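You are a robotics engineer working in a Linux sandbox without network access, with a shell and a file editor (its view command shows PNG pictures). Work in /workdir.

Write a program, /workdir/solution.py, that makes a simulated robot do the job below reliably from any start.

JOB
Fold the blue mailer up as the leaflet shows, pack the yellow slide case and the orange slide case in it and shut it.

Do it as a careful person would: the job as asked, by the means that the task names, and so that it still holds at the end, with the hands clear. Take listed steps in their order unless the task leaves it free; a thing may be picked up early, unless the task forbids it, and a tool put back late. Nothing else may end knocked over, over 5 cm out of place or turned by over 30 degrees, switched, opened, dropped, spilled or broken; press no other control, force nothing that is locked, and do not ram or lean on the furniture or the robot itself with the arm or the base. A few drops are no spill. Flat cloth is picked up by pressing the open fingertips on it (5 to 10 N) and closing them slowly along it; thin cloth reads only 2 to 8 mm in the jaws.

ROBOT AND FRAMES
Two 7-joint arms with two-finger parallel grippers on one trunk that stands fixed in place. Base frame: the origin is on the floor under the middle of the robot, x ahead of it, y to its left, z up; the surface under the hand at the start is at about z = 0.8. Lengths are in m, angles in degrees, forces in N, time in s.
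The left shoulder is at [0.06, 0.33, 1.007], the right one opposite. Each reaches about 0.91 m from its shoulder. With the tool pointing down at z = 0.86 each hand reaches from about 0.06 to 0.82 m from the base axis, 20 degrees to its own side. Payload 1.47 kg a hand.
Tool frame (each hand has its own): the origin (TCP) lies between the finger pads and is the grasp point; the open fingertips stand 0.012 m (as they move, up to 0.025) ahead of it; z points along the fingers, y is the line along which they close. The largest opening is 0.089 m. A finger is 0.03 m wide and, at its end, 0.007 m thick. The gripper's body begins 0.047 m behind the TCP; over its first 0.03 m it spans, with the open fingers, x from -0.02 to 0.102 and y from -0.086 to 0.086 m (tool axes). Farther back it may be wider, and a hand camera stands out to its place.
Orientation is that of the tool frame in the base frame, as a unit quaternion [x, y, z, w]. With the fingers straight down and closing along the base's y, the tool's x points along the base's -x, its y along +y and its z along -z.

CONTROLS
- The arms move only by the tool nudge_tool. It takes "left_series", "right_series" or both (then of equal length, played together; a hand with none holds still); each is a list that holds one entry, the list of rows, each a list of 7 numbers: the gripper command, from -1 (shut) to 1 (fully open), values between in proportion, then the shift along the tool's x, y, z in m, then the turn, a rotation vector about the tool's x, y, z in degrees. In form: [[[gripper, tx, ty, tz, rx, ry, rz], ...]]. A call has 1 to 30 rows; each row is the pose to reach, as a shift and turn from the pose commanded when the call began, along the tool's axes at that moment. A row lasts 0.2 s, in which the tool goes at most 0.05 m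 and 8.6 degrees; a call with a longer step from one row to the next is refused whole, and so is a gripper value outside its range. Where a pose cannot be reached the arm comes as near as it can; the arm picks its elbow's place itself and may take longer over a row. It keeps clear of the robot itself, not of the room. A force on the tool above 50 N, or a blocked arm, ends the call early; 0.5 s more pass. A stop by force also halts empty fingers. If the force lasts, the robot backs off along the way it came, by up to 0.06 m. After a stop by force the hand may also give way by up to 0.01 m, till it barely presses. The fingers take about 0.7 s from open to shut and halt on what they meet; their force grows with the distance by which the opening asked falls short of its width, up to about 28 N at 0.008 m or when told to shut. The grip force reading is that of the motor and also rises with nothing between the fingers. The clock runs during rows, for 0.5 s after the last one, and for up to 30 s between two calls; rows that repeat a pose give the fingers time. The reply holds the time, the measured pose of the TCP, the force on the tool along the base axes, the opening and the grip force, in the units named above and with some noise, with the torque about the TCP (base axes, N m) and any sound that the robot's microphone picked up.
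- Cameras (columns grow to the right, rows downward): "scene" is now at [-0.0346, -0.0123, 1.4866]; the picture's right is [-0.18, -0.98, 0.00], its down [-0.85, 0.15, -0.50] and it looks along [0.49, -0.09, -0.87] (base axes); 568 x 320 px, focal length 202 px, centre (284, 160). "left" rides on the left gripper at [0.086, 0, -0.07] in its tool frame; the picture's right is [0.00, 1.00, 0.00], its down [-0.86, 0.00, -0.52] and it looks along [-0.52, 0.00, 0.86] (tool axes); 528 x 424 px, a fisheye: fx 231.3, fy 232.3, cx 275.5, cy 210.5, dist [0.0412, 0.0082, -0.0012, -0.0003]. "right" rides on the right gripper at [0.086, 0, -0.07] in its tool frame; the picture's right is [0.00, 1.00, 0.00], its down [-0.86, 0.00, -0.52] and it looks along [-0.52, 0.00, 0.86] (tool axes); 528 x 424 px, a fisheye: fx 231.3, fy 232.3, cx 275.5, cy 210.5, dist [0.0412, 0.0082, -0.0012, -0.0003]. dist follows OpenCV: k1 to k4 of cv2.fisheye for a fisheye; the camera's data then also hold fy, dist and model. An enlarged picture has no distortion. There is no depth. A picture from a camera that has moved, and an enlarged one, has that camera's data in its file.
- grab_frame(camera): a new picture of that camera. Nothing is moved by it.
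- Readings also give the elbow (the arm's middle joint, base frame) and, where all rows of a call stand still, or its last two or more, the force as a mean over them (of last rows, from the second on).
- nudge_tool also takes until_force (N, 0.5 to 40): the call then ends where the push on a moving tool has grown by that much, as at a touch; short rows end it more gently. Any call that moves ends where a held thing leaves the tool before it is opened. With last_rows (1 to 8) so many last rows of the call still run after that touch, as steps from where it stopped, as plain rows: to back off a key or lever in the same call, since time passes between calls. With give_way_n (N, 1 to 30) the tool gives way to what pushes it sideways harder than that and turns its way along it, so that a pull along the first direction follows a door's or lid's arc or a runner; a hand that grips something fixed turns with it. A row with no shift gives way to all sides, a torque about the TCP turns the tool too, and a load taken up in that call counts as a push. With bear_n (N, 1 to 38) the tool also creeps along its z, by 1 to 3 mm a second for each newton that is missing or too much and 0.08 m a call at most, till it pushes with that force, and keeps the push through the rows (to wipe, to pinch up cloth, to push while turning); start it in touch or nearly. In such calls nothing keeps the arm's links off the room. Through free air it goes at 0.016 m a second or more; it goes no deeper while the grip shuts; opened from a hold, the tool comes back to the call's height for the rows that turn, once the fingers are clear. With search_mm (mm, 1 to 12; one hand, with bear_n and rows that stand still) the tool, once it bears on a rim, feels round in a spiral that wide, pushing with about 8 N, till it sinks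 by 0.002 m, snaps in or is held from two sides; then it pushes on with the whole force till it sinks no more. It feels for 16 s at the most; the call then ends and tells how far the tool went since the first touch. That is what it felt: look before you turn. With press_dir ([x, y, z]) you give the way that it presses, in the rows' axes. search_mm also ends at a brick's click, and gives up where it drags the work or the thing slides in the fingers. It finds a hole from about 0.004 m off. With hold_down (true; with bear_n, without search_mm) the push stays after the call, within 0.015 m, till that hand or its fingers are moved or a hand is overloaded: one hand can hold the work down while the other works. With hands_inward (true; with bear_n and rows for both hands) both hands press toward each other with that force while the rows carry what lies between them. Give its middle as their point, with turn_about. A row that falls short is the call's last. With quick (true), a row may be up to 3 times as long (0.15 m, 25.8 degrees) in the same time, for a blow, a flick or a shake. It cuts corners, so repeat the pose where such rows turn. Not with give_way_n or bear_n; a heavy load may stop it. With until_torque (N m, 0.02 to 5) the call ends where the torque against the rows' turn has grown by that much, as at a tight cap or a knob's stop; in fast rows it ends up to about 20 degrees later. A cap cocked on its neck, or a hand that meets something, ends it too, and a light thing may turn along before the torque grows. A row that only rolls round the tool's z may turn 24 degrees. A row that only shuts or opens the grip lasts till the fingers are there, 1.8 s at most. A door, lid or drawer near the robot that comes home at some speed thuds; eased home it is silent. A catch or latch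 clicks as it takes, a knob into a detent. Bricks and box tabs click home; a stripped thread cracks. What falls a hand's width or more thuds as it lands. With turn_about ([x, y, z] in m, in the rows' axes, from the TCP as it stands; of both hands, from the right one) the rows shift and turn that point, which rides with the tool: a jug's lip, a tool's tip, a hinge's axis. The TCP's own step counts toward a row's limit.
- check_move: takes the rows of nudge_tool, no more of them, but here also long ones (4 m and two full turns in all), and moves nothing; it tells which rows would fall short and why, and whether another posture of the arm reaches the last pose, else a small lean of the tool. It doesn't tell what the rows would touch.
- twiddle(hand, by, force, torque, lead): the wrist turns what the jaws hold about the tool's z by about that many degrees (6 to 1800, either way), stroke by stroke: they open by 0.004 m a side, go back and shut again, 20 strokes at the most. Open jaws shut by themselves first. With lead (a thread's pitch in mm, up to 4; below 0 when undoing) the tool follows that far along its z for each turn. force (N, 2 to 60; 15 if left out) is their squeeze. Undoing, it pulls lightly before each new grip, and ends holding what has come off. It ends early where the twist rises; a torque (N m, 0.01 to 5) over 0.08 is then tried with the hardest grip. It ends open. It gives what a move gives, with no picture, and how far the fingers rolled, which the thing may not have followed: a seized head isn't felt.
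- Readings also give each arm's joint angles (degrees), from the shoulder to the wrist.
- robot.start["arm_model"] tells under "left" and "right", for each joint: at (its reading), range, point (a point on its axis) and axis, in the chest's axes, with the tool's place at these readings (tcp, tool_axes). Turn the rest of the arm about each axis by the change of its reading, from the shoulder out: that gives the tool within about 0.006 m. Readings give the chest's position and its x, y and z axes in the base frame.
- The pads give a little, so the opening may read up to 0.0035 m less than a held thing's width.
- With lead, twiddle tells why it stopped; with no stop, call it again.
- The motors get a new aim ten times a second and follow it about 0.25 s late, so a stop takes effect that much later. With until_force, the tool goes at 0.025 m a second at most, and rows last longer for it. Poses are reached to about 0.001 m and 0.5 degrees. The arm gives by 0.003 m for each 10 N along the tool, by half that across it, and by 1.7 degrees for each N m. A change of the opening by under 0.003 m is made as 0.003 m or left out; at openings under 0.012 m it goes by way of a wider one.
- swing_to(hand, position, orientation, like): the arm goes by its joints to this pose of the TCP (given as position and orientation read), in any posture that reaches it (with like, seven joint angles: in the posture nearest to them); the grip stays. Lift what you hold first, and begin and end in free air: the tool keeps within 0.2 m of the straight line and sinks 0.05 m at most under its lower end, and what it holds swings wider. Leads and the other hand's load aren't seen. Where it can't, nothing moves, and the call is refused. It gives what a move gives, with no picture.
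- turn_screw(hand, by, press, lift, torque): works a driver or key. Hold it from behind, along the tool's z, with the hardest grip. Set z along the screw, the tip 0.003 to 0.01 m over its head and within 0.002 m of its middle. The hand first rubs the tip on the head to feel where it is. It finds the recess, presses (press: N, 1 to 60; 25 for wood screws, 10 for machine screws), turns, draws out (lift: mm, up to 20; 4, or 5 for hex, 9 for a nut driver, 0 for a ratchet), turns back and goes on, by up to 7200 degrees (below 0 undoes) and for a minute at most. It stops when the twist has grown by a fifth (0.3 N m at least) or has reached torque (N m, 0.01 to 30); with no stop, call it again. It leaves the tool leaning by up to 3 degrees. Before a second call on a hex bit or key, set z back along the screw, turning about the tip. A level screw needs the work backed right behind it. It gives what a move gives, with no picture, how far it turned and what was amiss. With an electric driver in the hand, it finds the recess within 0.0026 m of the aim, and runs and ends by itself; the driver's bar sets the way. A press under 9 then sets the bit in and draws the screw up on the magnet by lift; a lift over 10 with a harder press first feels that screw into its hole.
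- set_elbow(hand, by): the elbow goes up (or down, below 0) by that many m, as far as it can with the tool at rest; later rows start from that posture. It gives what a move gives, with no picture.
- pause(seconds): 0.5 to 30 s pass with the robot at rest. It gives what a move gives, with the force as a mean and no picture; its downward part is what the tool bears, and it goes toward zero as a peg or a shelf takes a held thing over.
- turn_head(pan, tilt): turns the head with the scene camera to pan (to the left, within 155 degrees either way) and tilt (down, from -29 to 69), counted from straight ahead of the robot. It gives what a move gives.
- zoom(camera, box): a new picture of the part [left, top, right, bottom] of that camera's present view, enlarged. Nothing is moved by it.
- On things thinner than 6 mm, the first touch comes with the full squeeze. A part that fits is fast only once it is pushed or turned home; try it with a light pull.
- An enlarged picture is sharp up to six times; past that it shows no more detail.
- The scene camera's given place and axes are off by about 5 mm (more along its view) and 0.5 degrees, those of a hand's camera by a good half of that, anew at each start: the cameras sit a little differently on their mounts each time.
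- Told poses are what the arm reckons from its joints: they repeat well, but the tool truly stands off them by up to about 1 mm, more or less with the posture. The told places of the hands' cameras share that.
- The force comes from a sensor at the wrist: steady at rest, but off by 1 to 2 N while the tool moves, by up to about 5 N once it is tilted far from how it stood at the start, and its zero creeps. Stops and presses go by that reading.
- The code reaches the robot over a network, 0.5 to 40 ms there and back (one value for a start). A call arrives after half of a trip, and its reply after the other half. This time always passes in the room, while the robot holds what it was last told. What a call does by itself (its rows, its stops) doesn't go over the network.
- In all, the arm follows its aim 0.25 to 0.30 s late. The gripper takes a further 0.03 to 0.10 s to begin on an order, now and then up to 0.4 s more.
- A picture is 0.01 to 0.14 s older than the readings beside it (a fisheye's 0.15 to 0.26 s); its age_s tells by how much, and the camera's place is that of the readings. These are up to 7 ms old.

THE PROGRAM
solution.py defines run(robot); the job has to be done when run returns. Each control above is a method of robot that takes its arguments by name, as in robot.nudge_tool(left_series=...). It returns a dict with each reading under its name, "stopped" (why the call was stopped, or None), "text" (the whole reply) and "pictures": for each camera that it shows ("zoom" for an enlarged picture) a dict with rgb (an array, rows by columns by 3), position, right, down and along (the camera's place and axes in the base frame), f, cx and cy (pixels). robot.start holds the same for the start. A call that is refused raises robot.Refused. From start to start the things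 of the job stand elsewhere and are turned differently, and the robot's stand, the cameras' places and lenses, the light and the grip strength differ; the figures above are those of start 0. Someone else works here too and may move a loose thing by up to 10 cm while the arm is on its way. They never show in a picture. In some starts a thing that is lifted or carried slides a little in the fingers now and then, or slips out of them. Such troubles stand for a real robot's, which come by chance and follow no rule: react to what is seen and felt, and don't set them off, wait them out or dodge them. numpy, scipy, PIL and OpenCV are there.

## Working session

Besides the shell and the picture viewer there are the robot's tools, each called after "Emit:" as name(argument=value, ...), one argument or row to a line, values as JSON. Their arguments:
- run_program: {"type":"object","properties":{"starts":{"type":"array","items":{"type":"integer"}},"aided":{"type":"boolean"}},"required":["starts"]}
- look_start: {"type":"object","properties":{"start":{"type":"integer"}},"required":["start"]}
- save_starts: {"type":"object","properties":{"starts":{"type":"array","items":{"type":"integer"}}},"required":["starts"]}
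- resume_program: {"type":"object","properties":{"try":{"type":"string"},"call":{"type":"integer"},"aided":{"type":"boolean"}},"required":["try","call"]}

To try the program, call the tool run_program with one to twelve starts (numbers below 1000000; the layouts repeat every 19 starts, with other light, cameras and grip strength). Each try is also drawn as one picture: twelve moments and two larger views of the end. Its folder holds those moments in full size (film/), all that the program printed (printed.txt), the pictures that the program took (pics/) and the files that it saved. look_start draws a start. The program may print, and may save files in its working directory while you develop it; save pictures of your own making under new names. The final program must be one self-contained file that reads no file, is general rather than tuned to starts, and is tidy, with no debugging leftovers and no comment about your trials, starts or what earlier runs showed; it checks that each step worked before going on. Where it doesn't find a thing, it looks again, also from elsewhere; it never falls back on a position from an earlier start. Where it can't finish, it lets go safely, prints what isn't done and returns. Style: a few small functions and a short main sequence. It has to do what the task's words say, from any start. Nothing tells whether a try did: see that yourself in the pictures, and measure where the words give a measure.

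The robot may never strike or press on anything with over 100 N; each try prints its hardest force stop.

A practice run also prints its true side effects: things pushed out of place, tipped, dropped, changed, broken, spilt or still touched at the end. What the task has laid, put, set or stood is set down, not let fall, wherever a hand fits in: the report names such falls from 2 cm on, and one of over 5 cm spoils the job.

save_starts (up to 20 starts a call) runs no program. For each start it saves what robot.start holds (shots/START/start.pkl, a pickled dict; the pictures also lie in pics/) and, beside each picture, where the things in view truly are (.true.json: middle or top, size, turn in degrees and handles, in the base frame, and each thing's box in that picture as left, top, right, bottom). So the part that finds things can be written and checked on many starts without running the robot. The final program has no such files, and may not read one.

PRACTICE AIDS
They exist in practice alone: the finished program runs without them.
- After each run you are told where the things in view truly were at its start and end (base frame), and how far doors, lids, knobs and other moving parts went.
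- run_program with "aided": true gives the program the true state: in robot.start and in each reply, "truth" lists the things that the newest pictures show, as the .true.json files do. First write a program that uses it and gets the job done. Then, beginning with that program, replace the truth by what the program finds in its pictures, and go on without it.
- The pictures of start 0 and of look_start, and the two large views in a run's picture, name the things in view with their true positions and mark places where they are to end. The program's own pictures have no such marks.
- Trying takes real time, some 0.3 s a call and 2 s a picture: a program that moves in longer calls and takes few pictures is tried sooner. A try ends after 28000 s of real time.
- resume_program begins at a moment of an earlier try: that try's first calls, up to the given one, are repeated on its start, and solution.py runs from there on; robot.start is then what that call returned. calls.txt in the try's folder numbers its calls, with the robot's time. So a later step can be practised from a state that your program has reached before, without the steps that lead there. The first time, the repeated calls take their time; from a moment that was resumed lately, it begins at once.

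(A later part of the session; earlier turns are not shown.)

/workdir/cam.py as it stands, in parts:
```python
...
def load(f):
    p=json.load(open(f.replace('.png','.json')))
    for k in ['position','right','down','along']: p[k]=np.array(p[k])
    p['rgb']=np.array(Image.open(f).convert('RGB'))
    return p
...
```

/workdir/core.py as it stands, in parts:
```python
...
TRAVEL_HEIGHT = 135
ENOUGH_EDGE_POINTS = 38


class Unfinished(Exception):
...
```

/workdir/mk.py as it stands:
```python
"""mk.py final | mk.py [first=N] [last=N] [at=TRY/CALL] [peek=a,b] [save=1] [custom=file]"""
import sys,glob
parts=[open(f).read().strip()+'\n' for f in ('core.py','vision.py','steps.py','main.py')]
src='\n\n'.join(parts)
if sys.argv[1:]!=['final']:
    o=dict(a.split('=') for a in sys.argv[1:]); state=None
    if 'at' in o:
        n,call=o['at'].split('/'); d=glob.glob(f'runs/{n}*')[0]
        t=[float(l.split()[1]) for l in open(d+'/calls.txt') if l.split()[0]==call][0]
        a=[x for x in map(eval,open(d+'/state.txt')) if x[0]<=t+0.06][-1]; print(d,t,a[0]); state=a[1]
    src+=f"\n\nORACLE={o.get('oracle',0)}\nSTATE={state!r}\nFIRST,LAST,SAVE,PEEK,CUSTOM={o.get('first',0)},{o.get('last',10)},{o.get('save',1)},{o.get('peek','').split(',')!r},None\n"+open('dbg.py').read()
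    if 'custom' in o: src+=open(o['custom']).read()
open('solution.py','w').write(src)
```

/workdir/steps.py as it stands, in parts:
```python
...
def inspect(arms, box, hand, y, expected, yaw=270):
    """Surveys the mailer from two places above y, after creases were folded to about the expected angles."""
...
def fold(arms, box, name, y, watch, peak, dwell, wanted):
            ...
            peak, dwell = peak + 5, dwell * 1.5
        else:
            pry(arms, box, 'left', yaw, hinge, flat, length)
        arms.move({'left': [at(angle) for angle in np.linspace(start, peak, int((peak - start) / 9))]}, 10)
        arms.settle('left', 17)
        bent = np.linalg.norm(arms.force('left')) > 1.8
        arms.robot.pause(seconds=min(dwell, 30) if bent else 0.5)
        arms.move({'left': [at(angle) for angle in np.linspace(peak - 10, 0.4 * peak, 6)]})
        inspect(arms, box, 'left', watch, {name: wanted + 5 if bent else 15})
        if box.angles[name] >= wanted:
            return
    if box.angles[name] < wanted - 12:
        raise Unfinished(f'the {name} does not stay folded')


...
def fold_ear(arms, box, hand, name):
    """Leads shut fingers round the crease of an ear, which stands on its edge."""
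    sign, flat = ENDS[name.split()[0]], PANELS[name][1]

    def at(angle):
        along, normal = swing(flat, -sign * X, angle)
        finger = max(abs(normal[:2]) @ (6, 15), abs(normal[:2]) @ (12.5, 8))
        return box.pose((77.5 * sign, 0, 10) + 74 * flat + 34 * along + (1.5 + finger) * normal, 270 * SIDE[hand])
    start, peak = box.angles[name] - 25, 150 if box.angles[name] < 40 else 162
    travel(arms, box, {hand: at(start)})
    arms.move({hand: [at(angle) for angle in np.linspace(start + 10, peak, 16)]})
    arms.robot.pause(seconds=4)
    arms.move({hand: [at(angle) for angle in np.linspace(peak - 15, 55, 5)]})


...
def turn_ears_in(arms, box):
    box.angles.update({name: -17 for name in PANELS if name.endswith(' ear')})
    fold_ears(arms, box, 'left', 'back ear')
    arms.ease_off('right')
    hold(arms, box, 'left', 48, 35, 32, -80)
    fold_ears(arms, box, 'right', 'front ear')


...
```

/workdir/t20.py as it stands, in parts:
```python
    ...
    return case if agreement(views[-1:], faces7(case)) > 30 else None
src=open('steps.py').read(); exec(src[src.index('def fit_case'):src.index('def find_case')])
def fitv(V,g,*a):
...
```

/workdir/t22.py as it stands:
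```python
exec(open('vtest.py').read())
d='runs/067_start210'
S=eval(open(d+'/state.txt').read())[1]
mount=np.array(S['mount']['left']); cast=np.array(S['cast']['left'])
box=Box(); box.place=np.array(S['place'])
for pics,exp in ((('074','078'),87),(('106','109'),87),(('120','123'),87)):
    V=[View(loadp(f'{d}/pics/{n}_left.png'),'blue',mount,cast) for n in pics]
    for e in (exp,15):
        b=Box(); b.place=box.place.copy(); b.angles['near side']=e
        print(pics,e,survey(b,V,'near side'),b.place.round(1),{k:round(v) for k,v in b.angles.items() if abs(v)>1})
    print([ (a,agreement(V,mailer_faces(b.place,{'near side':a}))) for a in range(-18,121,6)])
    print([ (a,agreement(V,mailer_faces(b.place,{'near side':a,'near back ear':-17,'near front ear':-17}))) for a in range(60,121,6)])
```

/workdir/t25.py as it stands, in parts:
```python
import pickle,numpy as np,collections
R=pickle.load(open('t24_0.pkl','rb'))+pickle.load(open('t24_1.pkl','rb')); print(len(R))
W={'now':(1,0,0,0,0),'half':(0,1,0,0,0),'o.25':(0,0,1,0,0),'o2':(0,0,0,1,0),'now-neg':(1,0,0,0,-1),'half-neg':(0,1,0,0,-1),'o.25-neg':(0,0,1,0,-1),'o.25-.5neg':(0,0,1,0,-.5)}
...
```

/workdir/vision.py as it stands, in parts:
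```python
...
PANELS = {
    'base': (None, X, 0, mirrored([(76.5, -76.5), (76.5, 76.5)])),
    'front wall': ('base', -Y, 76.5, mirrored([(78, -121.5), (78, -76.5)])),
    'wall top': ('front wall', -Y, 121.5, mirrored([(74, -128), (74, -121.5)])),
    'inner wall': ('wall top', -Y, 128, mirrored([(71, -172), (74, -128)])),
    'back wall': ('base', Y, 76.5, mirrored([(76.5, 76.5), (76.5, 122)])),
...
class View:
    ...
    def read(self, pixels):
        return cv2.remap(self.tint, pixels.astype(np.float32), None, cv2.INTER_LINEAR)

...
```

```bash
cd /workdir && cat > t27.py <<'E'
import pickle,numpy as np,collections
R=pickle.load(open('t26_0.pkl','rb'))+pickle.load(open('t26_1.pkl','rb')); print(len(R))
ears=np.array([(r[3],r[4]) for r in R if r[2]>60 and r[3] is not None and r[4] is not None]); print('ears',np.percentile(ears,[0,10,50,90,100],axis=0).round().T)
W={'now':(1,0,0,0,0),'mix':(.5,0,.5,0,0),'o.25':(0,0,1,0,0)}
for name,w in W.items():
  for e in (0,-15):
    M=collections.defaultdict(list)
    for tag,c,true,_,_,A,C in R:
        s=C[e]@w; near=abs(A-true)<=6
        if true>60:
            M[c,'up vs flat'].append((s[near].max()-s[A<25].max(),tag)); M[c,'up vs mid'].append((s[near].max()-s[(A>=25)&(A<true-12)].max(),tag))
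        else: M[c,'flat vs up'].append((s[near].max()-s[A>69].max(),tag))
    print('==',name,e)
    for k,v in sorted(M.items()):
        m=np.array([x[0] for x in v]); print(f'  {str(k):32s} n={len(m):3d} min {m.min():6.1f} p10 {np.percentile(m,10):6.1f} med {np.median(m):6.1f}',[round(x[0]) for x in v if x[1].startswith('210')] or '')
E
python t27.py
```

```text
110
ears [[-14. -13. -10.  -5.  -0.]
 [-14. -13. -10.  -5.  -0.]]
== now 0
  ('far side', 'flat vs up')       n= 28 min   29.0 p10   29.0 med   32.0 
  ('far side', 'up vs flat')       n= 25 min   -2.0 p10    0.0 med    1.5 
  ('far side', 'up vs mid')        n= 25 min    1.0 p10    1.5 med    4.0 
  ('near side', 'flat vs up')      n= 28 min   25.0 p10   27.0 med   30.0 
  ('near side', 'up vs flat')      n= 29 min  -18.0 p10   -8.0 med    1.0 [-14, -14, -18]
  ('near side', 'up vs mid')       n= 29 min   -9.5 p10    4.4 med   12.0 [-2, -5, -10]
== now -15
  ('far side', 'flat vs up')       n= 28 min   20.0 p10   21.0 med   22.8 
  ('far side', 'up vs flat')       n= 25 min    4.0 p10    6.2 med    9.0 
  ('far side', 'up vs mid')        n= 25 min    6.0 p10    7.5 med   10.5 
  ('near side', 'flat vs up')      n= 28 min   14.0 p10   17.4 med   20.5 
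  ('near side', 'up vs flat')      n= 29 min   -4.5 p10    6.9 med   18.5 [6, -4, -4]
  ('near side', 'up vs mid')       n= 29 min   -1.0 p10   10.9 med   20.5 [10, 2, -1]
== mix 0
  ('far side', 'flat vs up')       n= 28 min   28.0 p10   29.4 med   31.6 
  ('far side', 'up vs flat')       n= 25 min   -1.2 p10    0.9 med    3.5 
  ('far side', 'up vs mid')        n= 25 min    1.8 p10    2.7 med    5.2 
  ('near side', 'flat vs up')      n= 28 min   23.5 p10   26.5 med   29.8 
  ('near side', 'up vs flat')      n= 29 min  -11.2 p10   -3.3 med    2.2 [-6, -8, -11]
  ('near side', 'up vs mid')       n= 29 min   -2.2 p10    8.0 med   12.5 [6, 2, -2]
== mix -15
  ('far side', 'flat vs up')       n= 28 min   19.5 p10   21.0 med   23.1 
  ('far side', 'up vs flat')       n= 25 min    5.0 p10    6.6 med    9.5 
  ('far side', 'up vs mid')        n= 25 min    7.0 p10    8.2 med   10.5 
  ('near side', 'flat vs up')      n= 28 min   14.0 p10   17.4 med   20.8 
  ('near side', 'up vs flat')      n= 29 min    1.8 p10    8.5 med   19.8 [14, 3, 2]
  ('near side', 'up vs mid')       n= 29 min    5.8 p10   16.0 med   21.2 [18, 10, 6]
== o.25 0
  ('far side', 'flat vs up')       n= 28 min   26.5 p10   27.5 med   30.5 
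  ('far side', 'up vs flat')       n= 25 min   -0.5 p10    1.2 med    5.0 
  ('far side', 'up vs mid')        n= 25 min    2.5 p10    3.4 med    6.5 
  ('near side', 'flat vs up')      n= 28 min   22.0 p10   25.6 med   29.0 
  ('near side', 'up vs flat')      n= 29 min   -4.5 p10    0.9 med    4.0 [3, -2, -4]
  ('near side', 'up vs mid')       n= 29 min    5.0 p10   10.8 med   13.5 [14, 8, 5]
== o.25 -15
  ('far side', 'flat vs up')       n= 28 min   19.0 p10   21.0 med   23.2 
  ('far side', 'up vs flat')       n= 25 min    5.5 p10    6.1 med    9.5 
  ('far side', 'up vs mid')        n= 25 min    7.0 p10    9.0 med   10.5 
  ('near side', 'flat vs up')      n= 28 min   13.5 p10   17.7 med   21.5 
  ('near side', 'up vs flat')      n= 29 min    8.0 p10    9.4 med   20.0 [20, 10, 8]
  ('near side', 'up vs mid')       n= 29 min   12.5 p10   17.9 med   22.0 [25, 14, 12]
```

```bash
cd /workdir && python - <<'E'
s=open('steps.py').read()
s=s.replace("""        inspect(arms, box, 'left', watch, {name: wanted + 5 if bent else 15})
""","""        box.angles.update({ear: EAR_SPLAY * bent for ear, (parent, *_) in PANELS.items() if parent == name})
        inspect(arms, box, 'left', watch, {name: wanted + 5 if bent else 15})
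""")
s=s.replace("""    box.angles.update({name: -17 for name in PANELS if name.endswith(' ear')})
""","")
s=s.replace("start, peak = box.angles[name] - 25, 150 if","start, peak = box.angles[name] - 27, 150 if")
open('steps.py','w').write(s)
c=open('core.py').read()
c=c.replace("ENOUGH_EDGE_POINTS = 38\n","ENOUGH_EDGE_POINTS = 38\nEAR_SPLAY = -15  # Folding a side far over bends its ears outward.\n")
open('core.py','w').write(c)
import pickle,numpy as np
R=pickle.load(open('t24_0.pkl','rb'))+pickle.load(open('t24_1.pkl','rb'))
for tag,c,true,exp,A,C in R:
    g=A[np.argmax(C[:,0]-abs(A-exp)/6)]
    if abs(g-true)>7: print(tag,c,'true',round(true),'exp',exp,'got',g)
E
grep -h "sv.*LID" runs/064*/log.txt runs/042*/log.txt | cut -c1-150; grep -h "sv.*FRW" runs/064*/log.txt | cut -c1-150; grep -h "sv.* [NF]S=" runs/064*/log.txt | cut -c1-120 | head -30
```

```text
042_start58/sv31 lid true 95 exp 93 got 111
042_start59/sv12 front wall true 51 exp 89 got 39
064_start83/sv11 front wall true 40 exp 45 got 30
064_start85/sv27 lid true 92 exp 93 got 99
210/106 near side true 90 exp 87 got 57
210/120 near side true 92 exp 87 got -9
042_start59/sv11 front wall true 51 exp 89 got 42
042_start59/sv13 front wall true 51 exp 89 got 33
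042_start63/sv11 front wall true 90 exp 89 got 78
042_start66/sv27 lid true 93 exp 93 got 102
064_start81/sv29 lid true 91 exp 93 got 99
064_start91/sv11 front wall true 90 exp 89 got 78
   sv31 t=753 [79, 80] [ 4.6 -0.8  0.5] FRW=81/89 IW=91/98 LID=92/92  5.8s
   sv30 t=774 [83, 79] [1.8 0.3 0.2] LID=92/94  5.9s
   sv27 t=732 [83, 81] [-5.4  0.1 -0.1] LID=96/94 NS=96/89  6.1s
   sv29 t=746 [80, 81] [ 2.9 -3.4  0.2] FRW=82/89 LID=91/91  6.2s
   sv30 t=782 [82, 80] [ 2.4 -2.1 -0.2] FRW=80/89 LID=92/92  6.5s
   sv27 t=717 [79, 81] [ 2.7 -0.2 -0.3] LID=90/92  5.9s
   sv29 t=752 [81, 80] [-3.5 -2.6 -0.4] FRW=80/89 LID=97/92  6.8s
   sv28 t=737 [82, 83] [ 2.1  1.4 -0.6] LID=92/94  6.0s
   sv33 t=792 [90, 92] [-6.2  1.1 -0.2] LID=90/92  6.4s
   sv29 t=742 [85, 92] [-3.6 -1.2  0. ] FRW=81/89 LID=96/92  6.6s
   sv29 t=740 [89, 87] [-2.4 -3.4  0.4] FRW=82/89 LID=100/91  6.7s
   sv27 t=718 [79, 68] [4.5 0.7 0.5] LID=89/93  6.1s
   sv27 t=621 [83, 79] [-4.3 -0.6 -0.1] LID=95/91 NS=95/89  3.2s
   sv31 t=715 [84, 77] [ 3.1 -0.6 -0.6] LID=92/95  2.7s
   sv29 t=626 [82, 97] [-5.5  0.2  0.3] LID=91/94  3.3s
   sv27 t=612 [86, 86] [-3.6 -0.9  0. ] FRW=80/89 LID=94/90  3.6s
   sv29 t=661 [90, 81] [ 1.8  2.1 -0.2] LID=88/93  3.5s
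   sv30 t=640 [85, 76] [2.8 2.2 0. ] LID=88/94  3.4s
   sv27 t=630 [84, 88] [-3.7 -1.8 -0.4] FRW=82/89 LID=93/93  3.4s
   sv27 t=618 [88, 80] [-4.4 -0.  -0.5] LID=96/94  3.6s
   sv27 t=609 [103, 84] [-2.5 -0.3  0.3] LID=94/94  3.8s
   sv28 t=653 [83, 91] [-5.1 -2.1  0.5] FRW=81/89 LID=99/93  3.3s
   sv29 t=648 [105, 103] [ 1.5 -1.8  0.1] FRW=80/89 LID=93/93  3.2s
   sv10 t=287 [96, 94] [ 0.2  2.4 -0.3] FRW=27/28 IW=15/11  9.6s
   sv11 t=346 [104, 102] [ 1.6  0.2 -0.3] FRW=89/90  7.4s
   sv30 t=700 [151, 98] [2.  4.5 0.7] FRW=83/89 IW=91/98  5.1s
   sv31 t=753 [79, 80] [ 4.6 -0.8  0.5] FRW=81/89 IW=91/98 LID=92/92  5.8s
   sv11 t=328 [107, 96] [-1.   1.8  0.4] FRW=28/29 IW=15/12  9.3s
   sv12 t=385 [111, 107] [-1.  -0.2  0.5] FRW=89/89  7.5s
   sv10 t=299 [96, 98] [-0.1  2.  -0.4] FRW=27/28 IW=14/10  9.5s
   sv11 t=360 [113, 108] [-0.6  0.6 -0.4] FRW=88/90  6.8s
   sv10 t=293 [111, 98] [0.4 1.3 0.3] FRW=28/29 IW=14/12  10.0s
   sv11 t=352 [102, 83] [-0.4  0.1  0.2] FRW=88/90  6.4s
   sv28 t=692 [127, 112] [-0.4  0.1  0.1] FRW=83/89  5.3s
   sv29 t=746 [80, 81] [ 2.9 -3.4  0.2] FRW=82/89 LID=91/91  6.2s
   sv10 t=292 [97, 96] [ 0.1  1.  -0.4] FRW=28/29 IW=13/10  9.9s
   sv11 t=327 [92, 79] [0.3 1.6 0.3] FRW=32/40  7.6s
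   sv12 t=382 [99, 99] [-0.3 -1.4  0.4] FRW=89/90  7.2s
   sv29 t=730 [118, 109] [-0.3  0.1 -0.3] FRW=83/89  5.3s
   sv30 t=782 [82, 80] [ 2.4 -2.1 -0.2] FRW=80/89 LID=92/92  6.5s
   sv10 t=293 [102, 94] [-0.8  0.7  0.1] FRW=28/28 IW=14/11  9.7s
   sv11 t=356 [101, 104] [-0.5 -0.2  0.4] FRW=90/89  7.8s
   sv10 t=295 [97, 92] [ 0.   0.1 -0.4] FRW=29/28 IW=9/10  9.9s
   sv11 t=358 [107, 102] [-3.5 -2.1 -0.2] FRW=88/89  7.4s
   sv28 t=699 [127, 114] [-1.6  0.9 -0.3] FRW=82/89  5.7s
   sv29 t=752 [81, 80] [-3.5 -2.6 -0.4] FRW=80/89 LID=97/92  6.8s
   sv10 t=289 [99, 94] [-0.2  2.7  0.2] FRW=28/30 IW=17/11  9.8s
   sv11 t=323 [83, 76] [-0.1  3.3 -0. ] FRW=42/42 IW=17/11  8.0s
   sv12 t=379 [112, 80] [ 0.2  1.7 -0. ] FRW=88/89  7.5s
   sv11 t=324 [110, 97] [-0.9  0.8  0.1] FRW=28/28 IW=12/12  9.4s
   sv12 t=382 [95, 85] [-0.9 -0.3  0. ] FRW=88/90  7.4s
   sv10 t=287 [108, 100] [ 0.5  2.7 -0.1] FRW=29/29 IW=13/11  9.9s
   sv11 t=347 [98, 97] [-3.6  0.1 -1.1] FRW=79/90  8.0s
   sv28 t=688 [122, 113] [-2.   1.6 -0.9] FRW=82/89  5.5s
   sv29 t=742 [85, 92] [-3.6 -1.2  0. ] FRW=81/89 LID=96/92  6.6s
   sv10 t=292 [99, 91] [ 1.4  1.6 -0.1] FRW=27/29 IW=15/11  9.5s
   sv11 t=351 [102, 68] [-1.5 -0.  -0.8] FRW=89/90  7.0s
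   sv28 t=688 [131, 117] [-1.6  1.2 -0.2] FRW=83/89  5.5s
   sv29 t=740 [89, 87] [-2.4 -3.4  0.4] FRW=82/89 LID=100/91  6.7s
   sv10 t=295 [99, 94] [1.2 0.5 0.3] FRW=28/29 IW=12/9  9.5s
   sv11 t=355 [96, 100] [ 1.6 -1.7  0.2] FRW=90/90  6.8s
   sv4 t=98 [111, 110] [ 1.4 -0.3 -0.5] NS=88/87  6.3s
   sv5 t=143 [86, 68] [ 1.1  0.3 -0. ] FS=85/85  6.3s
   sv4 t=91 [136, 122] [-0.9  1.   0.2] NS=-1/0  7.1s
   sv5 t=141 [108, 110] [-0.9  2.   0.2] NS=86/85  6.1s
   sv6 t=184 [89, 76] [-1.2  1.5 -0.3] FS=87/86  6.5s
   sv4 t=104 [105, 112] [-0.6  0.5  0.1] NS=87/86  7.2s
   sv5 t=152 [86, 77] [-0.3  0.9 -0.2] FS=87/86  6.6s
   sv27 t=732 [83, 81] [-5.4  0.1 -0.1] LID=96/94 NS=96/89  6.1s
   sv4 t=101 [103, 104] [-0.4 -1.1  0.3] NS=87/86  7.0s
   sv5 t=146 [83, 74] [-0.  -0.4 -0.2] FS=86/86  6.5s
   sv4 t=100 [106, 112] [ 0.3  0.3 -0.5] NS=86/86  7.1s
   sv5 t=147 [83, 83] [ 0.3  0.8 -0. ] FS=87/86  6.2s
   sv4 t=102 [102, 117] [-0.8  0.1 -0.4] NS=86/85  7.2s
   sv5 t=148 [90, 93] [-1.1  0.8  0.2] FS=87/86  5.8s
   sv4 t=102 [107, 100] [ 0.1 -1.1 -0.3] NS=87/87  6.0s
   sv5 t=147 [86, 74] [ 0.8 -0.5 -0. ] FS=85/86  6.8s
   sv4 t=99 [105, 99] [ 0.1  1.2 -0.3] NS=87/87  6.9s
   sv5 t=145 [84, 84] [-0.1  0.8 -0.5] FS=86/86  6.0s
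   sv4 t=93 [117, 111] [-1.6 -0.6  0.6] NS=9/8  6.9s
   sv5 t=135 [102, 104] [-1.8 -0.1 -0.3] NS=87/87  6.4s
   sv6 t=180 [80, 70] [-1.3 -0.   0.4] FS=87/86  6.5s
   sv4 t=98 [105, 103] [ 0.8  0.1 -0.2] NS=87/87  6.3s
   sv5 t=142 [82, 68] [1.1 0.8 0.2] FS=85/85  5.3s
   sv4 t=101 [107, 111] [ 0.6 -2.   0.4] NS=87/86  6.2s
   sv5 t=146 [86, 82] [ 0.6 -2.  -0.1] FS=85/85  6.6s
   sv4 t=103 [105, 101] [1.1 0.4 0. ] NS=87/87  5.9s
   sv5 t=147 [91, 83] [0.9 0.7 0.4] FS=83/83  6.5s
```

```bash
cd /workdir && sed -i "s/b.angles\['near side'\]=e$/b.angles['near side']=e; b.angles.update({'near back ear':-15*(e>50),'near front ear':-15*(e>50)})/; /print(\[ (a/d" t22.py && python t22.py; python mk.py final; awk 'length>120' solution.py | wc -l; diff solution.py old/final_067.py; cp solution.py old/final_068.py
```

```text
('074', '078') 87 True [322.6 116.2 814.5  -2.1] {'near side': 86, 'near back ear': -15, 'near front ear': -15}
('074', '078') 15 True [322.8 115.9 814.5  -2.1] {'near side': -6}
('106', '109') 87 True [322.6 116.4 814.5  -2.4] {'near side': 91, 'near back ear': -15, 'near front ear': -15}
('106', '109') 15 True [322.9 116.4 814.5  -2.3] {'near side': -9}
('120', '123') 87 True [322.9 116.7 814.5  -2.5] {'near side': 93, 'near back ear': -15, 'near front ear': -15}
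('120', '123') 15 True [323.1 116.2 814.5  -2.5] {'near side': -12}
0
18d17
< EAR_SPLAY = -15  # Folding a side far over bends its ears outward.
510d508
<         box.angles.update({ear: EAR_SPLAY * bent for ear, (parent, *_) in PANELS.items() if parent == name})
581c579
<     start, peak = box.angles[name] - 27, 150 if box.angles[name] < 40 else 162
---
>     start, peak = box.angles[name] - 25, 150 if box.angles[name] < 40 else 162
599a598
>     box.angles.update({name: -17 for name in PANELS if name.endswith(' ear')})
```

Emit:
run_program(
  starts=[210,229,231,233,236,238,240,243,244,247,249,256],
  aided=false,
)

```text
start 210: the program ran to its end; ended at 756 s after 369 calls; force stops 0; side effects: none; picture: runs/068_start210/film.png
truly, at the start (base frame, m): blue mailer middle [0.317, 0.115, 0.816], turned 0.0 degrees; yellow slide case middle [0.235, -0.147, 0.824], turned -84.0 degrees; blue mailer inside top [0.317, 0.117, 0.818], turned 0.0 degrees; orange slide case middle [0.384, -0.133, 0.824], turned -15.0 degrees; blue mailer back wall middle [0.316, 0.214, 0.816], turned to -0.0 degrees (shut 90.0, open 0.0); blue mailer inner wall middle [0.317, -0.036, 0.816], turned to 0.0 degrees (shut 90.0, open 0.0); blue mailer right back ear middle [0.415, 0.214, 0.816], turned to 0.0 degrees (shut 90.0, open 0.0); packing board middle [0.317, 0.142, 0.807], turned -90.0 degrees; blue mailer wall top middle [0.317, -0.01, 0.816], turned to 0.0 degrees (shut 90.0, open 0.0); blue mailer lid middle [0.316, 0.308, 0.816], turned to 0.0 degrees (shut 90.0, open 0.0); blue mailer right side middle [0.416, 0.115, 0.816], turned to 0.0 degrees (shut 90.0, open 0.0); blue mailer left back ear middle [0.217, 0.213, 0.816], turned to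 0.0 degrees (shut 90.0, open 0.0); blue mailer right lid wing middle [0.405, 0.312, 0.816], turned to 0.0 degrees (shut 90.0, open 0.0); blue mailer front wall middle [0.317, 0.016, 0.816], turned to -0.0 degrees (shut 90.0, open 0.0); blue mailer right front ear middle [0.416, 0.014, 0.816], turned to -0.0 degrees (shut 90.0, open 0.0); blue mailer left side middle [0.218, 0.115, 0.816], turned to 0.0 degrees (shut 90.0, open 0.0)
truly, at the end (base frame, m): blue mailer middle [0.362, 0.111, 0.816], turned -2.0 degrees; blue mailer inside top [0.362, 0.113, 0.818], turned -2.0 degrees; blue mailer wall top middle [0.359, 0.038, 0.862], turned to 80.9 degrees (shut 90.0, open 0.0); blue mailer front wall middle [0.359, 0.034, 0.839], turned to 89.4 degrees (shut 90.0, open 0.0); blue mailer inner wall middle [0.359, 0.042, 0.84], turned to 98.1 degrees (shut 90.0, open 0.0); blue mailer lid flap middle [0.359, 0.045, 0.841], turned to 88.2 degrees (shut 90.0, open 0.0); blue mailer lid middle [0.362, 0.117, 0.86], turned to 91.8 degrees (shut 90.0, open 0.0); blue mailer back wall middle [0.365, 0.188, 0.839], turned to 89.2 degrees (shut 90.0, open 0.0); blue mailer left back ear middle [0.313, 0.187, 0.839], turned to 89.5 degrees (shut 90.0, open 0.0); blue mailer right back ear middle [0.416, 0.183, 0.839], turned to 89.5 degrees (shut 90.0, open 0.0); blue mailer right lid wing middle [0.43, 0.111, 0.843], turned to 101.8 degrees (shut 90.0, open 0.0); blue mailer left lid wing middle [0.294, 0.117, 0.843], turned to 102.0 degrees (shut 90.0, open 0.0); blue mailer right side middle [0.439, 0.108, 0.839], turned to 89.2 degrees (shut 90.0, open 0.0); blue mailer left side middle [0.285, 0.114, 0.839], turned to 89.2 degrees (shut 90.0, open 0.0); packing board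 middle [0.317, 0.142, 0.807], turned -90.0 degrees; mailer leaflet middle [0.58, 0.145, 0.933], turned -90.0 degrees
truly, parts that move: blue mailer back wall turns from 90 (shut) to 0 (open) degrees: -0 at the start, -0.1 to 90.5 on the way, 89.2 at the end; blue mailer inner wall turns from 90 (shut) to 0 (open) degrees: 0 at the start, 0 to 110.4 on the way, 98.1 at the end; blue mailer right back ear turns from 90 (shut) to 0 (open) degrees: 0 at the start, -13 to 148.2 on the way, 89.5 at the end; blue mailer wall top turns from 90 (shut) to 0 (open) degrees: 0 at the start, 0 to 98.5 on the way, 80.9 at the end; blue mailer lid turns from 90 (shut) to 0 (open) degrees: 0 at the start, 0 to 91.8 on the way, 91.8 at the end; blue mailer right side turns from 90 (shut) to 0 (open) degrees: 0 at the start, 0 to 140.7 on the way, 89.2 at the end; blue mailer left back ear turns from 90 (shut) to 0 (open) degrees: 0 at the start, -17.1 to 145.4 on the way, 89.5 at the end; blue mailer right lid wing turns from 90 (shut) to 0 (open) degrees: 0 at the start, 0 to 172 on the way, 101.8 at the end

start 229: the program ran to its end; ended at 772 s after 378 calls; force stops 0; side effects: none; picture: runs/068_start229/film.png
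truly, at the start (base frame, m): blue mailer middle [0.317, 0.115, 0.816], turned 0.0 degrees; yellow slide case middle [0.235, -0.147, 0.824], turned -84.0 degrees; blue mailer inside top [0.317, 0.117, 0.818], turned 0.0 degrees; orange slide case middle [0.384, -0.133, 0.824], turned -15.0 degrees; mailer leaflet middle [0.58, 0.145, 0.933], turned -90.0 degrees; blue mailer right back ear middle [0.415, 0.214, 0.816], turned to 0.0 degrees (shut 90.0, open 0.0); blue mailer back wall middle [0.316, 0.214, 0.816], turned to -0.0 degrees (shut 90.0, open 0.0); blue mailer right lid wing middle [0.405, 0.312, 0.816], turned to 0.0 degrees (shut 90.0, open 0.0); blue mailer right side middle [0.416, 0.115, 0.816], turned to 0.0 degrees (shut 90.0, open 0.0); blue mailer lid middle [0.316, 0.308, 0.816], turned to 0.0 degrees (shut 90.0, open 0.0); packing board middle [0.317, 0.142, 0.807], turned -90.0 degrees; blue mailer inner wall middle [0.317, -0.036, 0.816], turned to 0.0 degrees (shut 90.0, open 0.0); blue mailer wall top middle [0.317, -0.01, 0.816], turned to 0.0 degrees (shut 90.0, open 0.0); blue mailer left back ear middle [0.217, 0.213, 0.816], turned to 0.0 degrees (shut 90.0, open 0.0); blue mailer right front ear middle [0.416, 0.014, 0.816], turned to -0.0 degrees (shut 90.0, open 0.0); blue mailer front wall middle [0.317, 0.016, 0.816], turned to -0.0 degrees (shut 90.0, open 0.0)
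truly, at the end (base frame, m): blue mailer middle [0.362, 0.108, 0.816], turned -1.0 degrees; blue mailer inside top [0.362, 0.11, 0.818], turned -1.0 degrees; blue mailer wall top middle [0.36, 0.034, 0.862], turned to 82.5 degrees (shut 90.0, open 0.0); blue mailer lid flap middle [0.361, 0.043, 0.843], turned to 86.7 degrees (shut 90.0, open 0.0); blue mailer front wall middle [0.36, 0.031, 0.839], turned to 89.4 degrees (shut 90.0, open 0.0); blue mailer inner wall middle [0.361, 0.038, 0.84], turned to 96.5 degrees (shut 90.0, open 0.0); blue mailer lid middle [0.362, 0.115, 0.861], turned to 92.9 degrees (shut 90.0, open 0.0); blue mailer back wall middle [0.364, 0.186, 0.839], turned to 87.2 degrees (shut 90.0, open 0.0); blue mailer left back ear middle [0.312, 0.182, 0.839], turned to 89.4 degrees (shut 90.0, open 0.0); blue mailer right back ear middle [0.415, 0.18, 0.839], turned to 89.4 degrees (shut 90.0, open 0.0); blue mailer left lid wing middle [0.294, 0.114, 0.845], turned to 101.6 degrees (shut 90.0, open 0.0); blue mailer right lid wing middle [0.431, 0.111, 0.845], turned to 101.3 degrees (shut 90.0, open 0.0); blue mailer left side middle [0.285, 0.11, 0.839], turned to 89.2 degrees (shut 90.0, open 0.0); blue mailer right side middle [0.439, 0.106, 0.839], turned to 89.1 degrees (shut 90.0, open 0.0); packing board middle [0.317, 0.142, 0.807], turned -90.0 degrees; mailer leaflet middle [0.58, 0.145, 0.933], turned -90.0 degrees
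truly, parts that move: blue mailer right back ear turns from 90 (shut) to 0 (open) degrees: 0 at the start, -19 to 148.8 on the way, 89.4 at the end; blue mailer back wall turns from 90 (shut) to 0 (open) degrees: -0 at the start, -0.1 to 90.5 on the way, 87.2 at the end; blue mailer right lid wing turns from 90 (shut) to 0 (open) degrees: 0 at the start, 0 to 172 on the way, 101.3 at the end; blue mailer right side turns from 90 (shut) to 0 (open) degrees: 0 at the start, 0 to 142.8 on the way, 89.1 at the end; blue mailer lid turns from 90 (shut) to 0 (open) degrees: 0 at the start, 0 to 92.9 on the way, 92.9 at the end; blue mailer inner wall turns from 90 (shut) to 0 (open) degrees: 0 at the start, 0 to 112.2 on the way, 96.5 at the end; blue mailer wall top turns from 90 (shut) to 0 (open) degrees: 0 at the start, 0 to 98.3 on the way, 82.5 at the end; blue mailer left back ear turns from 90 (shut) to 0 (open) degrees: 0 at the start, -27.9 to 147.8 on the way, 89.4 at the end

start 231: the program ran to its end; ended at 745 s after 364 calls; force stops 0; side effects: none; picture: runs/068_start231/film.png
truly, at the start (base frame, m): blue mailer middle [0.369, 0.098, 0.816], turned 0.0 degrees; yellow slide case middle [0.303, -0.161, 0.824], turned 0.0 degrees; blue mailer inside top [0.369, 0.1, 0.818], turned 0.0 degrees; orange slide case middle [0.433, -0.189, 0.824], turned 145.0 degrees; blue mailer inner wall middle [0.37, -0.053, 0.816], turned to 0.0 degrees (shut 90.0, open 0.0); blue mailer wall top middle [0.37, -0.027, 0.816], turned to 0.0 degrees (shut 90.0, open 0.0); packing board middle [0.369, 0.125, 0.807], turned -90.0 degrees; blue mailer back wall middle [0.368, 0.197, 0.816], turned to -0.0 degrees (shut 90.0, open 0.0);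 blue mailer right side middle [0.468, 0.099, 0.816], turned to 0.0 degrees (shut 90.0, open 0.0); blue mailer front wall middle [0.37, -0.001, 0.816], turned to -0.0 degrees (shut 90.0, open 0.0); blue mailer left side middle [0.27, 0.097, 0.816], turned to 0.0 degrees (shut 90.0, open 0.0); blue mailer left front ear middle [0.271, -0.004, 0.816], turned to -0.0 degrees (shut 90.0, open 0.0); blue mailer right back ear middle [0.467, 0.197, 0.816], turned to 0.0 degrees (shut 90.0, open 0.0); blue mailer left back ear middle [0.269, 0.196, 0.816], turned to 0.0 degrees (shut 90.0, open 0.0); blue mailer right front ear middle [0.469, -0.003, 0.816], turned to -0.0 degrees (shut 90.0, open 0.0); mailer leaflet middle [0.63, 0.145, 0.933], turned -90.0 degrees
truly, at the end (base frame, m): blue mailer middle [0.373, 0.095, 0.816], turned -2.0 degrees; blue mailer inside top [0.373, 0.097, 0.818], turned -2.0 degrees; blue mailer wall top middle [0.37, 0.022, 0.862], turned to 80.8 degrees (shut 90.0, open 0.0); blue mailer front wall middle [0.369, 0.019, 0.839], turned to 89.4 degrees (shut 90.0, open 0.0); blue mailer inner wall middle [0.37, 0.026, 0.84], turned to 98.2 degrees (shut 90.0, open 0.0); blue mailer lid flap middle [0.37, 0.03, 0.839], turned to 85.2 degrees (shut 90.0, open 0.0); blue mailer lid middle [0.373, 0.103, 0.859], turned to 94.4 degrees (shut 90.0, open 0.0); blue mailer back wall middle [0.376, 0.173, 0.839], turned to 87.4 degrees (shut 90.0, open 0.0); blue mailer left back ear middle [0.325, 0.171, 0.839], turned to 89.4 degrees (shut 90.0, open 0.0); blue mailer right back ear middle [0.427, 0.167, 0.839], turned to 89.4 degrees (shut 90.0, open 0.0); blue mailer right lid wing middle [0.441, 0.097, 0.842], turned to 101.7 degrees (shut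 90.0, open 0.0); blue mailer left lid wing middle [0.304, 0.103, 0.842], turned to 101.9 degrees (shut 90.0, open 0.0); blue mailer right side middle [0.449, 0.092, 0.839], turned to 89.8 degrees (shut 90.0, open 0.0); blue mailer left side middle [0.296, 0.099, 0.839], turned to 90.4 degrees (shut 90.0, open 0.0); packing board middle [0.369, 0.125, 0.807], turned -90.0 degrees; mailer leaflet middle [0.63, 0.145, 0.933], turned -90.0 degrees
truly, parts that move: blue mailer inner wall turns from 90 (shut) to 0 (open) degrees: 0 at the start, 0 to 109.9 on the way, 98.2 at the end; blue mailer wall top turns from 90 (shut) to 0 (open) degrees: 0 at the start, 0 to 98.3 on the way, 80.8 at the end; blue mailer back wall turns from 90 (shut) to 0 (open) degrees: -0 at the start, -0.1 to 90.6 on the way, 87.4 at the end; blue mailer right side turns from 90 (shut) to 0 (open) degrees: 0 at the start, 0 to 144.1 on the way, 89.8 at the end; blue mailer front wall turns from 90 (shut) to 0 (open) degrees: -0 at the start, -0 to 90.7 on the way, 89.4 at the end; blue mailer left side turns from 90 (shut) to 0 (open) degrees: 0 at the start, 0 to 144.7 on the way, 90.4 at the end; blue mailer left front ear turns from 90 (shut) to 0 (open) degrees: -0 at the start, -24.3 to 149 on the way, 89.6 at the end; blue mailer right back ear turns from 90 (shut) to 0 (open) degrees: 0 at the start, -22.7 to 146.3 on the way, 89.4 at the end

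start 233: the program ran to its end; ended at 738 s after 365 calls; force stops 0; side effects: none; picture: runs/068_start233/film.png
truly, at the start (base frame, m): blue mailer middle [0.32, 0.051, 0.816], turned 0.0 degrees; yellow slide case middle [0.25, -0.207, 0.824], turned 0.0 degrees; blue mailer inside top [0.32, 0.053, 0.818], turned 0.0 degrees; orange slide case middle [0.377, -0.212, 0.824], turned -22.0 degrees; packing board middle [0.32, 0.078, 0.807], turned -90.0 degrees; blue mailer front wall middle [0.319, -0.048, 0.816], turned to -0.0 degrees (shut 90.0, open 0.0); blue mailer left side middle [0.221, 0.051, 0.816], turned to 0.0 degrees (shut 90.0, open 0.0); blue mailer right side middle [0.419, 0.05, 0.816], turned to 0.0 degrees (shut 90.0, open 0.0); blue mailer back wall middle [0.32, 0.15, 0.816], turned to -0.0 degrees (shut 90.0, open 0.0); blue mailer wall top middle [0.319, -0.074, 0.816], turned to 0.0 degrees (shut 90.0, open 0.0); blue mailer inner wall middle [0.319, -0.1, 0.816], turned to 0.0 degrees (shut 90.0, open 0.0); blue mailer left front ear middle [0.22, -0.05, 0.816], turned to -0.0 degrees (shut 90.0, open 0.0); blue mailer right front ear middle [0.418, -0.051, 0.816], turned to -0.0 degrees (shut 90.0, open 0.0); blue mailer left back ear middle [0.221, 0.15, 0.816], turned to 0.0 degrees (shut 90.0, open 0.0); blue mailer right back ear middle [0.419, 0.149, 0.816], turned to 0.0 degrees (shut 90.0, open 0.0); mailer leaflet middle [0.58, 0.095, 0.933], turned -90.0 degrees
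truly, at the end (base frame, m): blue mailer middle [0.356, 0.037, 0.816], turned -3.0 degrees; blue mailer inside top [0.356, 0.038, 0.818], turned -3.0 degrees; blue mailer wall top middle [0.352, -0.037, 0.862], turned to 83.6 degrees (shut 90.0, open 0.0); blue mailer front wall middle [0.352, -0.04, 0.839], turned to 89.4 degrees (shut 90.0, open 0.0); blue mailer lid flap middle [0.353, -0.029, 0.842], turned to 86.1 degrees (shut 90.0, open 0.0); blue mailer inner wall middle [0.353, -0.033, 0.84], turned to 95.4 degrees (shut 90.0, open 0.0); blue mailer lid middle [0.356, 0.044, 0.861], turned to 93.4 degrees (shut 90.0, open 0.0); blue mailer back wall middle [0.36, 0.114, 0.839], turned to 87.3 degrees (shut 90.0, open 0.0); blue mailer left back ear middle [0.308, 0.113, 0.839], turned to 89.3 degrees (shut 90.0, open 0.0); blue mailer right back ear middle [0.411, 0.107, 0.839], turned to 89.3 degrees (shut 90.0, open 0.0); blue mailer right lid wing middle [0.425, 0.038, 0.844], turned to 101.3 degrees (shut 90.0, open 0.0); blue mailer left lid wing middle [0.288, 0.044, 0.844], turned to 101.5 degrees (shut 90.0, open 0.0); blue mailer right side middle [0.433, 0.033, 0.839], turned to 89.3 degrees (shut 90.0, open 0.0); blue mailer left side middle [0.279, 0.04, 0.839], turned to 89.3 degrees (shut 90.0, open 0.0); packing board middle [0.32, 0.078, 0.807], turned -90.0 degrees; mailer leaflet middle [0.58, 0.095, 0.933], turned -90.0 degrees
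truly, parts that move: blue mailer front wall turns from 90 (shut) to 0 (open) degrees: -0 at the start, -0 to 90.7 on the way, 89.4 at the end; blue mailer left side turns from 90 (shut) to 0 (open) degrees: 0 at the start, 0 to 145.3 on the way, 89.3 at the end; blue mailer right side turns from 90 (shut) to 0 (open) degrees: 0 at the start, 0 to 143.1 on the way, 89.3 at the end; blue mailer back wall turns from 90 (shut) to 0 (open) degrees: -0 at the start, -0.1 to 90.6 on the way, 87.3 at the end; blue mailer wall top turns from 90 (shut) to 0 (open) degrees: 0 at the start, 0 to 98.3 on the way, 83.6 at the end; blue mailer inner wall turns from 90 (shut) to 0 (open) degrees: 0 at the start, 0 to 109.8 on the way, 95.4 at the end; blue mailer left front ear turns from 90 (shut) to 0 (open) degrees: -0 at the start, -26 to 148.1 on the way, 89.6 at the end; blue mailer right front ear turns from 90 (shut) to 0 (open) degrees: -0 at the start, -19.9 to 147.2 on the way, 89.6 at the end

start 236: the program ran to its end; ended at 844 s after 410 calls; force stops 0; side effects: none; picture: runs/068_start236/film.png
truly, at the start (base frame, m): blue mailer middle [0.38, 0.118, 0.816], turned 0.0 degrees; yellow slide case middle [0.333, -0.092, 0.824], turned -1.0 degrees; blue mailer inside top [0.38, 0.12, 0.818], turned 0.0 degrees; orange slide case middle [0.446, -0.172, 0.824], turned -172.0 degrees; blue mailer back wall middle [0.38, 0.218, 0.816], turned to -0.0 degrees (shut 90.0, open 0.0); blue mailer lid middle [0.38, 0.312, 0.816], turned to 0.0 degrees (shut 90.0, open 0.0); blue mailer right back ear middle [0.479, 0.217, 0.816], turned to 0.0 degrees (shut 90.0, open 0.0); blue mailer right lid wing middle [0.469, 0.315, 0.816], turned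 to 0.0 degrees (shut 90.0, open 0.0); blue mailer left back ear middle [0.281, 0.217, 0.816], turned to 0.0 degrees (shut 90.0, open 0.0); packing board middle [0.38, 0.145, 0.807], turned -90.0 degrees; blue mailer left lid wing middle [0.291, 0.315, 0.816], turned to 0.0 degrees (shut 90.0, open 0.0); blue mailer right side middle [0.479, 0.118, 0.816], turned to 0.0 degrees (shut 90.0, open 0.0); blue mailer lid flap middle [0.38, 0.401, 0.816], turned to 0.0 degrees (shut 90.0, open 0.0); mailer leaflet middle [0.63, 0.145, 0.933], turned -90.0 degrees; blue mailer left side middle [0.281, 0.118, 0.816], turned to 0.0 degrees (shut 90.0, open 0.0); blue mailer inner wall middle [0.38, -0.032, 0.816], turned to 0.0 degrees (shut 90.0, open 0.0)
truly, at the end (base frame, m): blue mailer middle [0.381, 0.131, 0.816], turned 0.0 degrees; blue mailer inside top [0.381, 0.133, 0.818], turned 0.0 degrees; blue mailer wall top middle [0.381, 0.058, 0.862], turned to 80.6 degrees (shut 90.0, open 0.0); blue mailer lid flap middle [0.381, 0.066, 0.843], turned to 86.6 degrees (shut 90.0, open 0.0); blue mailer front wall middle [0.381, 0.054, 0.839], turned to 89.4 degrees (shut 90.0, open 0.0); blue mailer inner wall middle [0.381, 0.061, 0.84], turned to 98.3 degrees (shut 90.0, open 0.0); blue mailer lid middle [0.381, 0.138, 0.861], turned to 92.9 degrees (shut 90.0, open 0.0); blue mailer back wall middle [0.38, 0.209, 0.839], turned to 87.2 degrees (shut 90.0, open 0.0); blue mailer right back ear middle [0.432, 0.205, 0.839], turned to 89.4 degrees (shut 90.0, open 0.0); blue mailer left back ear middle [0.329, 0.204, 0.839], turned to 89.4 degrees (shut 90.0, open 0.0); blue mailer right lid wing middle [0.45, 0.136, 0.844], turned to 101.3 degrees (shut 90.0, open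 0.0); blue mailer left lid wing middle [0.312, 0.135, 0.844], turned to 101.1 degrees (shut 90.0, open 0.0); blue mailer right side middle [0.458, 0.132, 0.839], turned to 89.9 degrees (shut 90.0, open 0.0); blue mailer left side middle [0.304, 0.131, 0.839], turned to 89.9 degrees (shut 90.0, open 0.0); packing board middle [0.38, 0.145, 0.807], turned -90.0 degrees; mailer leaflet middle [0.63, 0.145, 0.933], turned -90.0 degrees
truly, parts that move: blue mailer back wall turns from 90 (shut) to 0 (open) degrees: -0 at the start, -0.1 to 90.6 on the way, 87.2 at the end; blue mailer lid turns from 90 (shut) to 0 (open) degrees: 0 at the start, 0 to 92.9 on the way, 92.9 at the end; blue mailer right back ear turns from 90 (shut) to 0 (open) degrees: 0 at the start, -11.8 to 147.9 on the way, 89.4 at the end; blue mailer right lid wing turns from 90 (shut) to 0 (open) degrees: 0 at the start, 0 to 172 on the way, 101.3 at the end; blue mailer left back ear turns from 90 (shut) to 0 (open) degrees: 0 at the start, -23.4 to 146.4 on the way, 89.4 at the end; blue mailer left lid wing turns from 90 (shut) to 0 (open) degrees: 0 at the start, 0 to 171.7 on the way, 101.1 at the end; blue mailer right side turns from 90 (shut) to 0 (open) degrees: 0 at the start, 0 to 140.1 on the way, 89.9 at the end; blue mailer lid flap turns from 90 (shut) to 0 (open) degrees: 0 at the start, 0 to 95.8 on the way, 86.6 at the end

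start 238: the program ran to its end; ended at 715 s after 344 calls; force stops 0; side effects: none; picture: runs/068_start238/film.png
truly, at the start (base frame, m): blue mailer middle [0.372, 0.156, 0.816], turned 1.0 degrees; yellow slide case middle [0.327, -0.12, 0.824], turned 78.0 degrees; blue mailer inside top [0.372, 0.158, 0.818], turned 1.0 degrees; orange slide case middle [0.444, -0.101, 0.824], turned 1.0 degrees; blue mailer back wall middle [0.371, 0.256, 0.816], turned to -0.0 degrees (shut 90.0, open 0.0); blue mailer left back ear middle [0.272, 0.253, 0.816], turned to 0.0 degrees (shut 90.0, open 0.0); blue mailer left side middle [0.273, 0.155, 0.816], turned to 0.0 degrees (shut 90.0, open 0.0); packing board middle [0.372, 0.183, 0.807], turned -89.0 degrees; blue mailer lid middle [0.369, 0.35, 0.816], turned to 0.0 degrees (shut 90.0, open 0.0); blue mailer right back ear middle [0.469, 0.257, 0.816], turned to 0.0 degrees (shut 90.0, open 0.0); blue mailer right side middle [0.471, 0.158, 0.816], turned to 0.0 degrees (shut 90.0, open 0.0); blue mailer left lid wing middle [0.28, 0.351, 0.816], turned to 0.0 degrees (shut 90.0, open 0.0); blue mailer front wall middle [0.374, 0.057, 0.816], turned to -0.0 degrees (shut 90.0, open 0.0); blue mailer inner wall middle [0.375, 0.006, 0.816], turned to 0.0 degrees (shut 90.0, open 0.0); blue mailer left front ear middle [0.275, 0.053, 0.816], turned to -0.0 degrees (shut 90.0, open 0.0); blue mailer wall top middle [0.374, 0.031, 0.816], turned to 0.0 degrees (shut 90.0, open 0.0)
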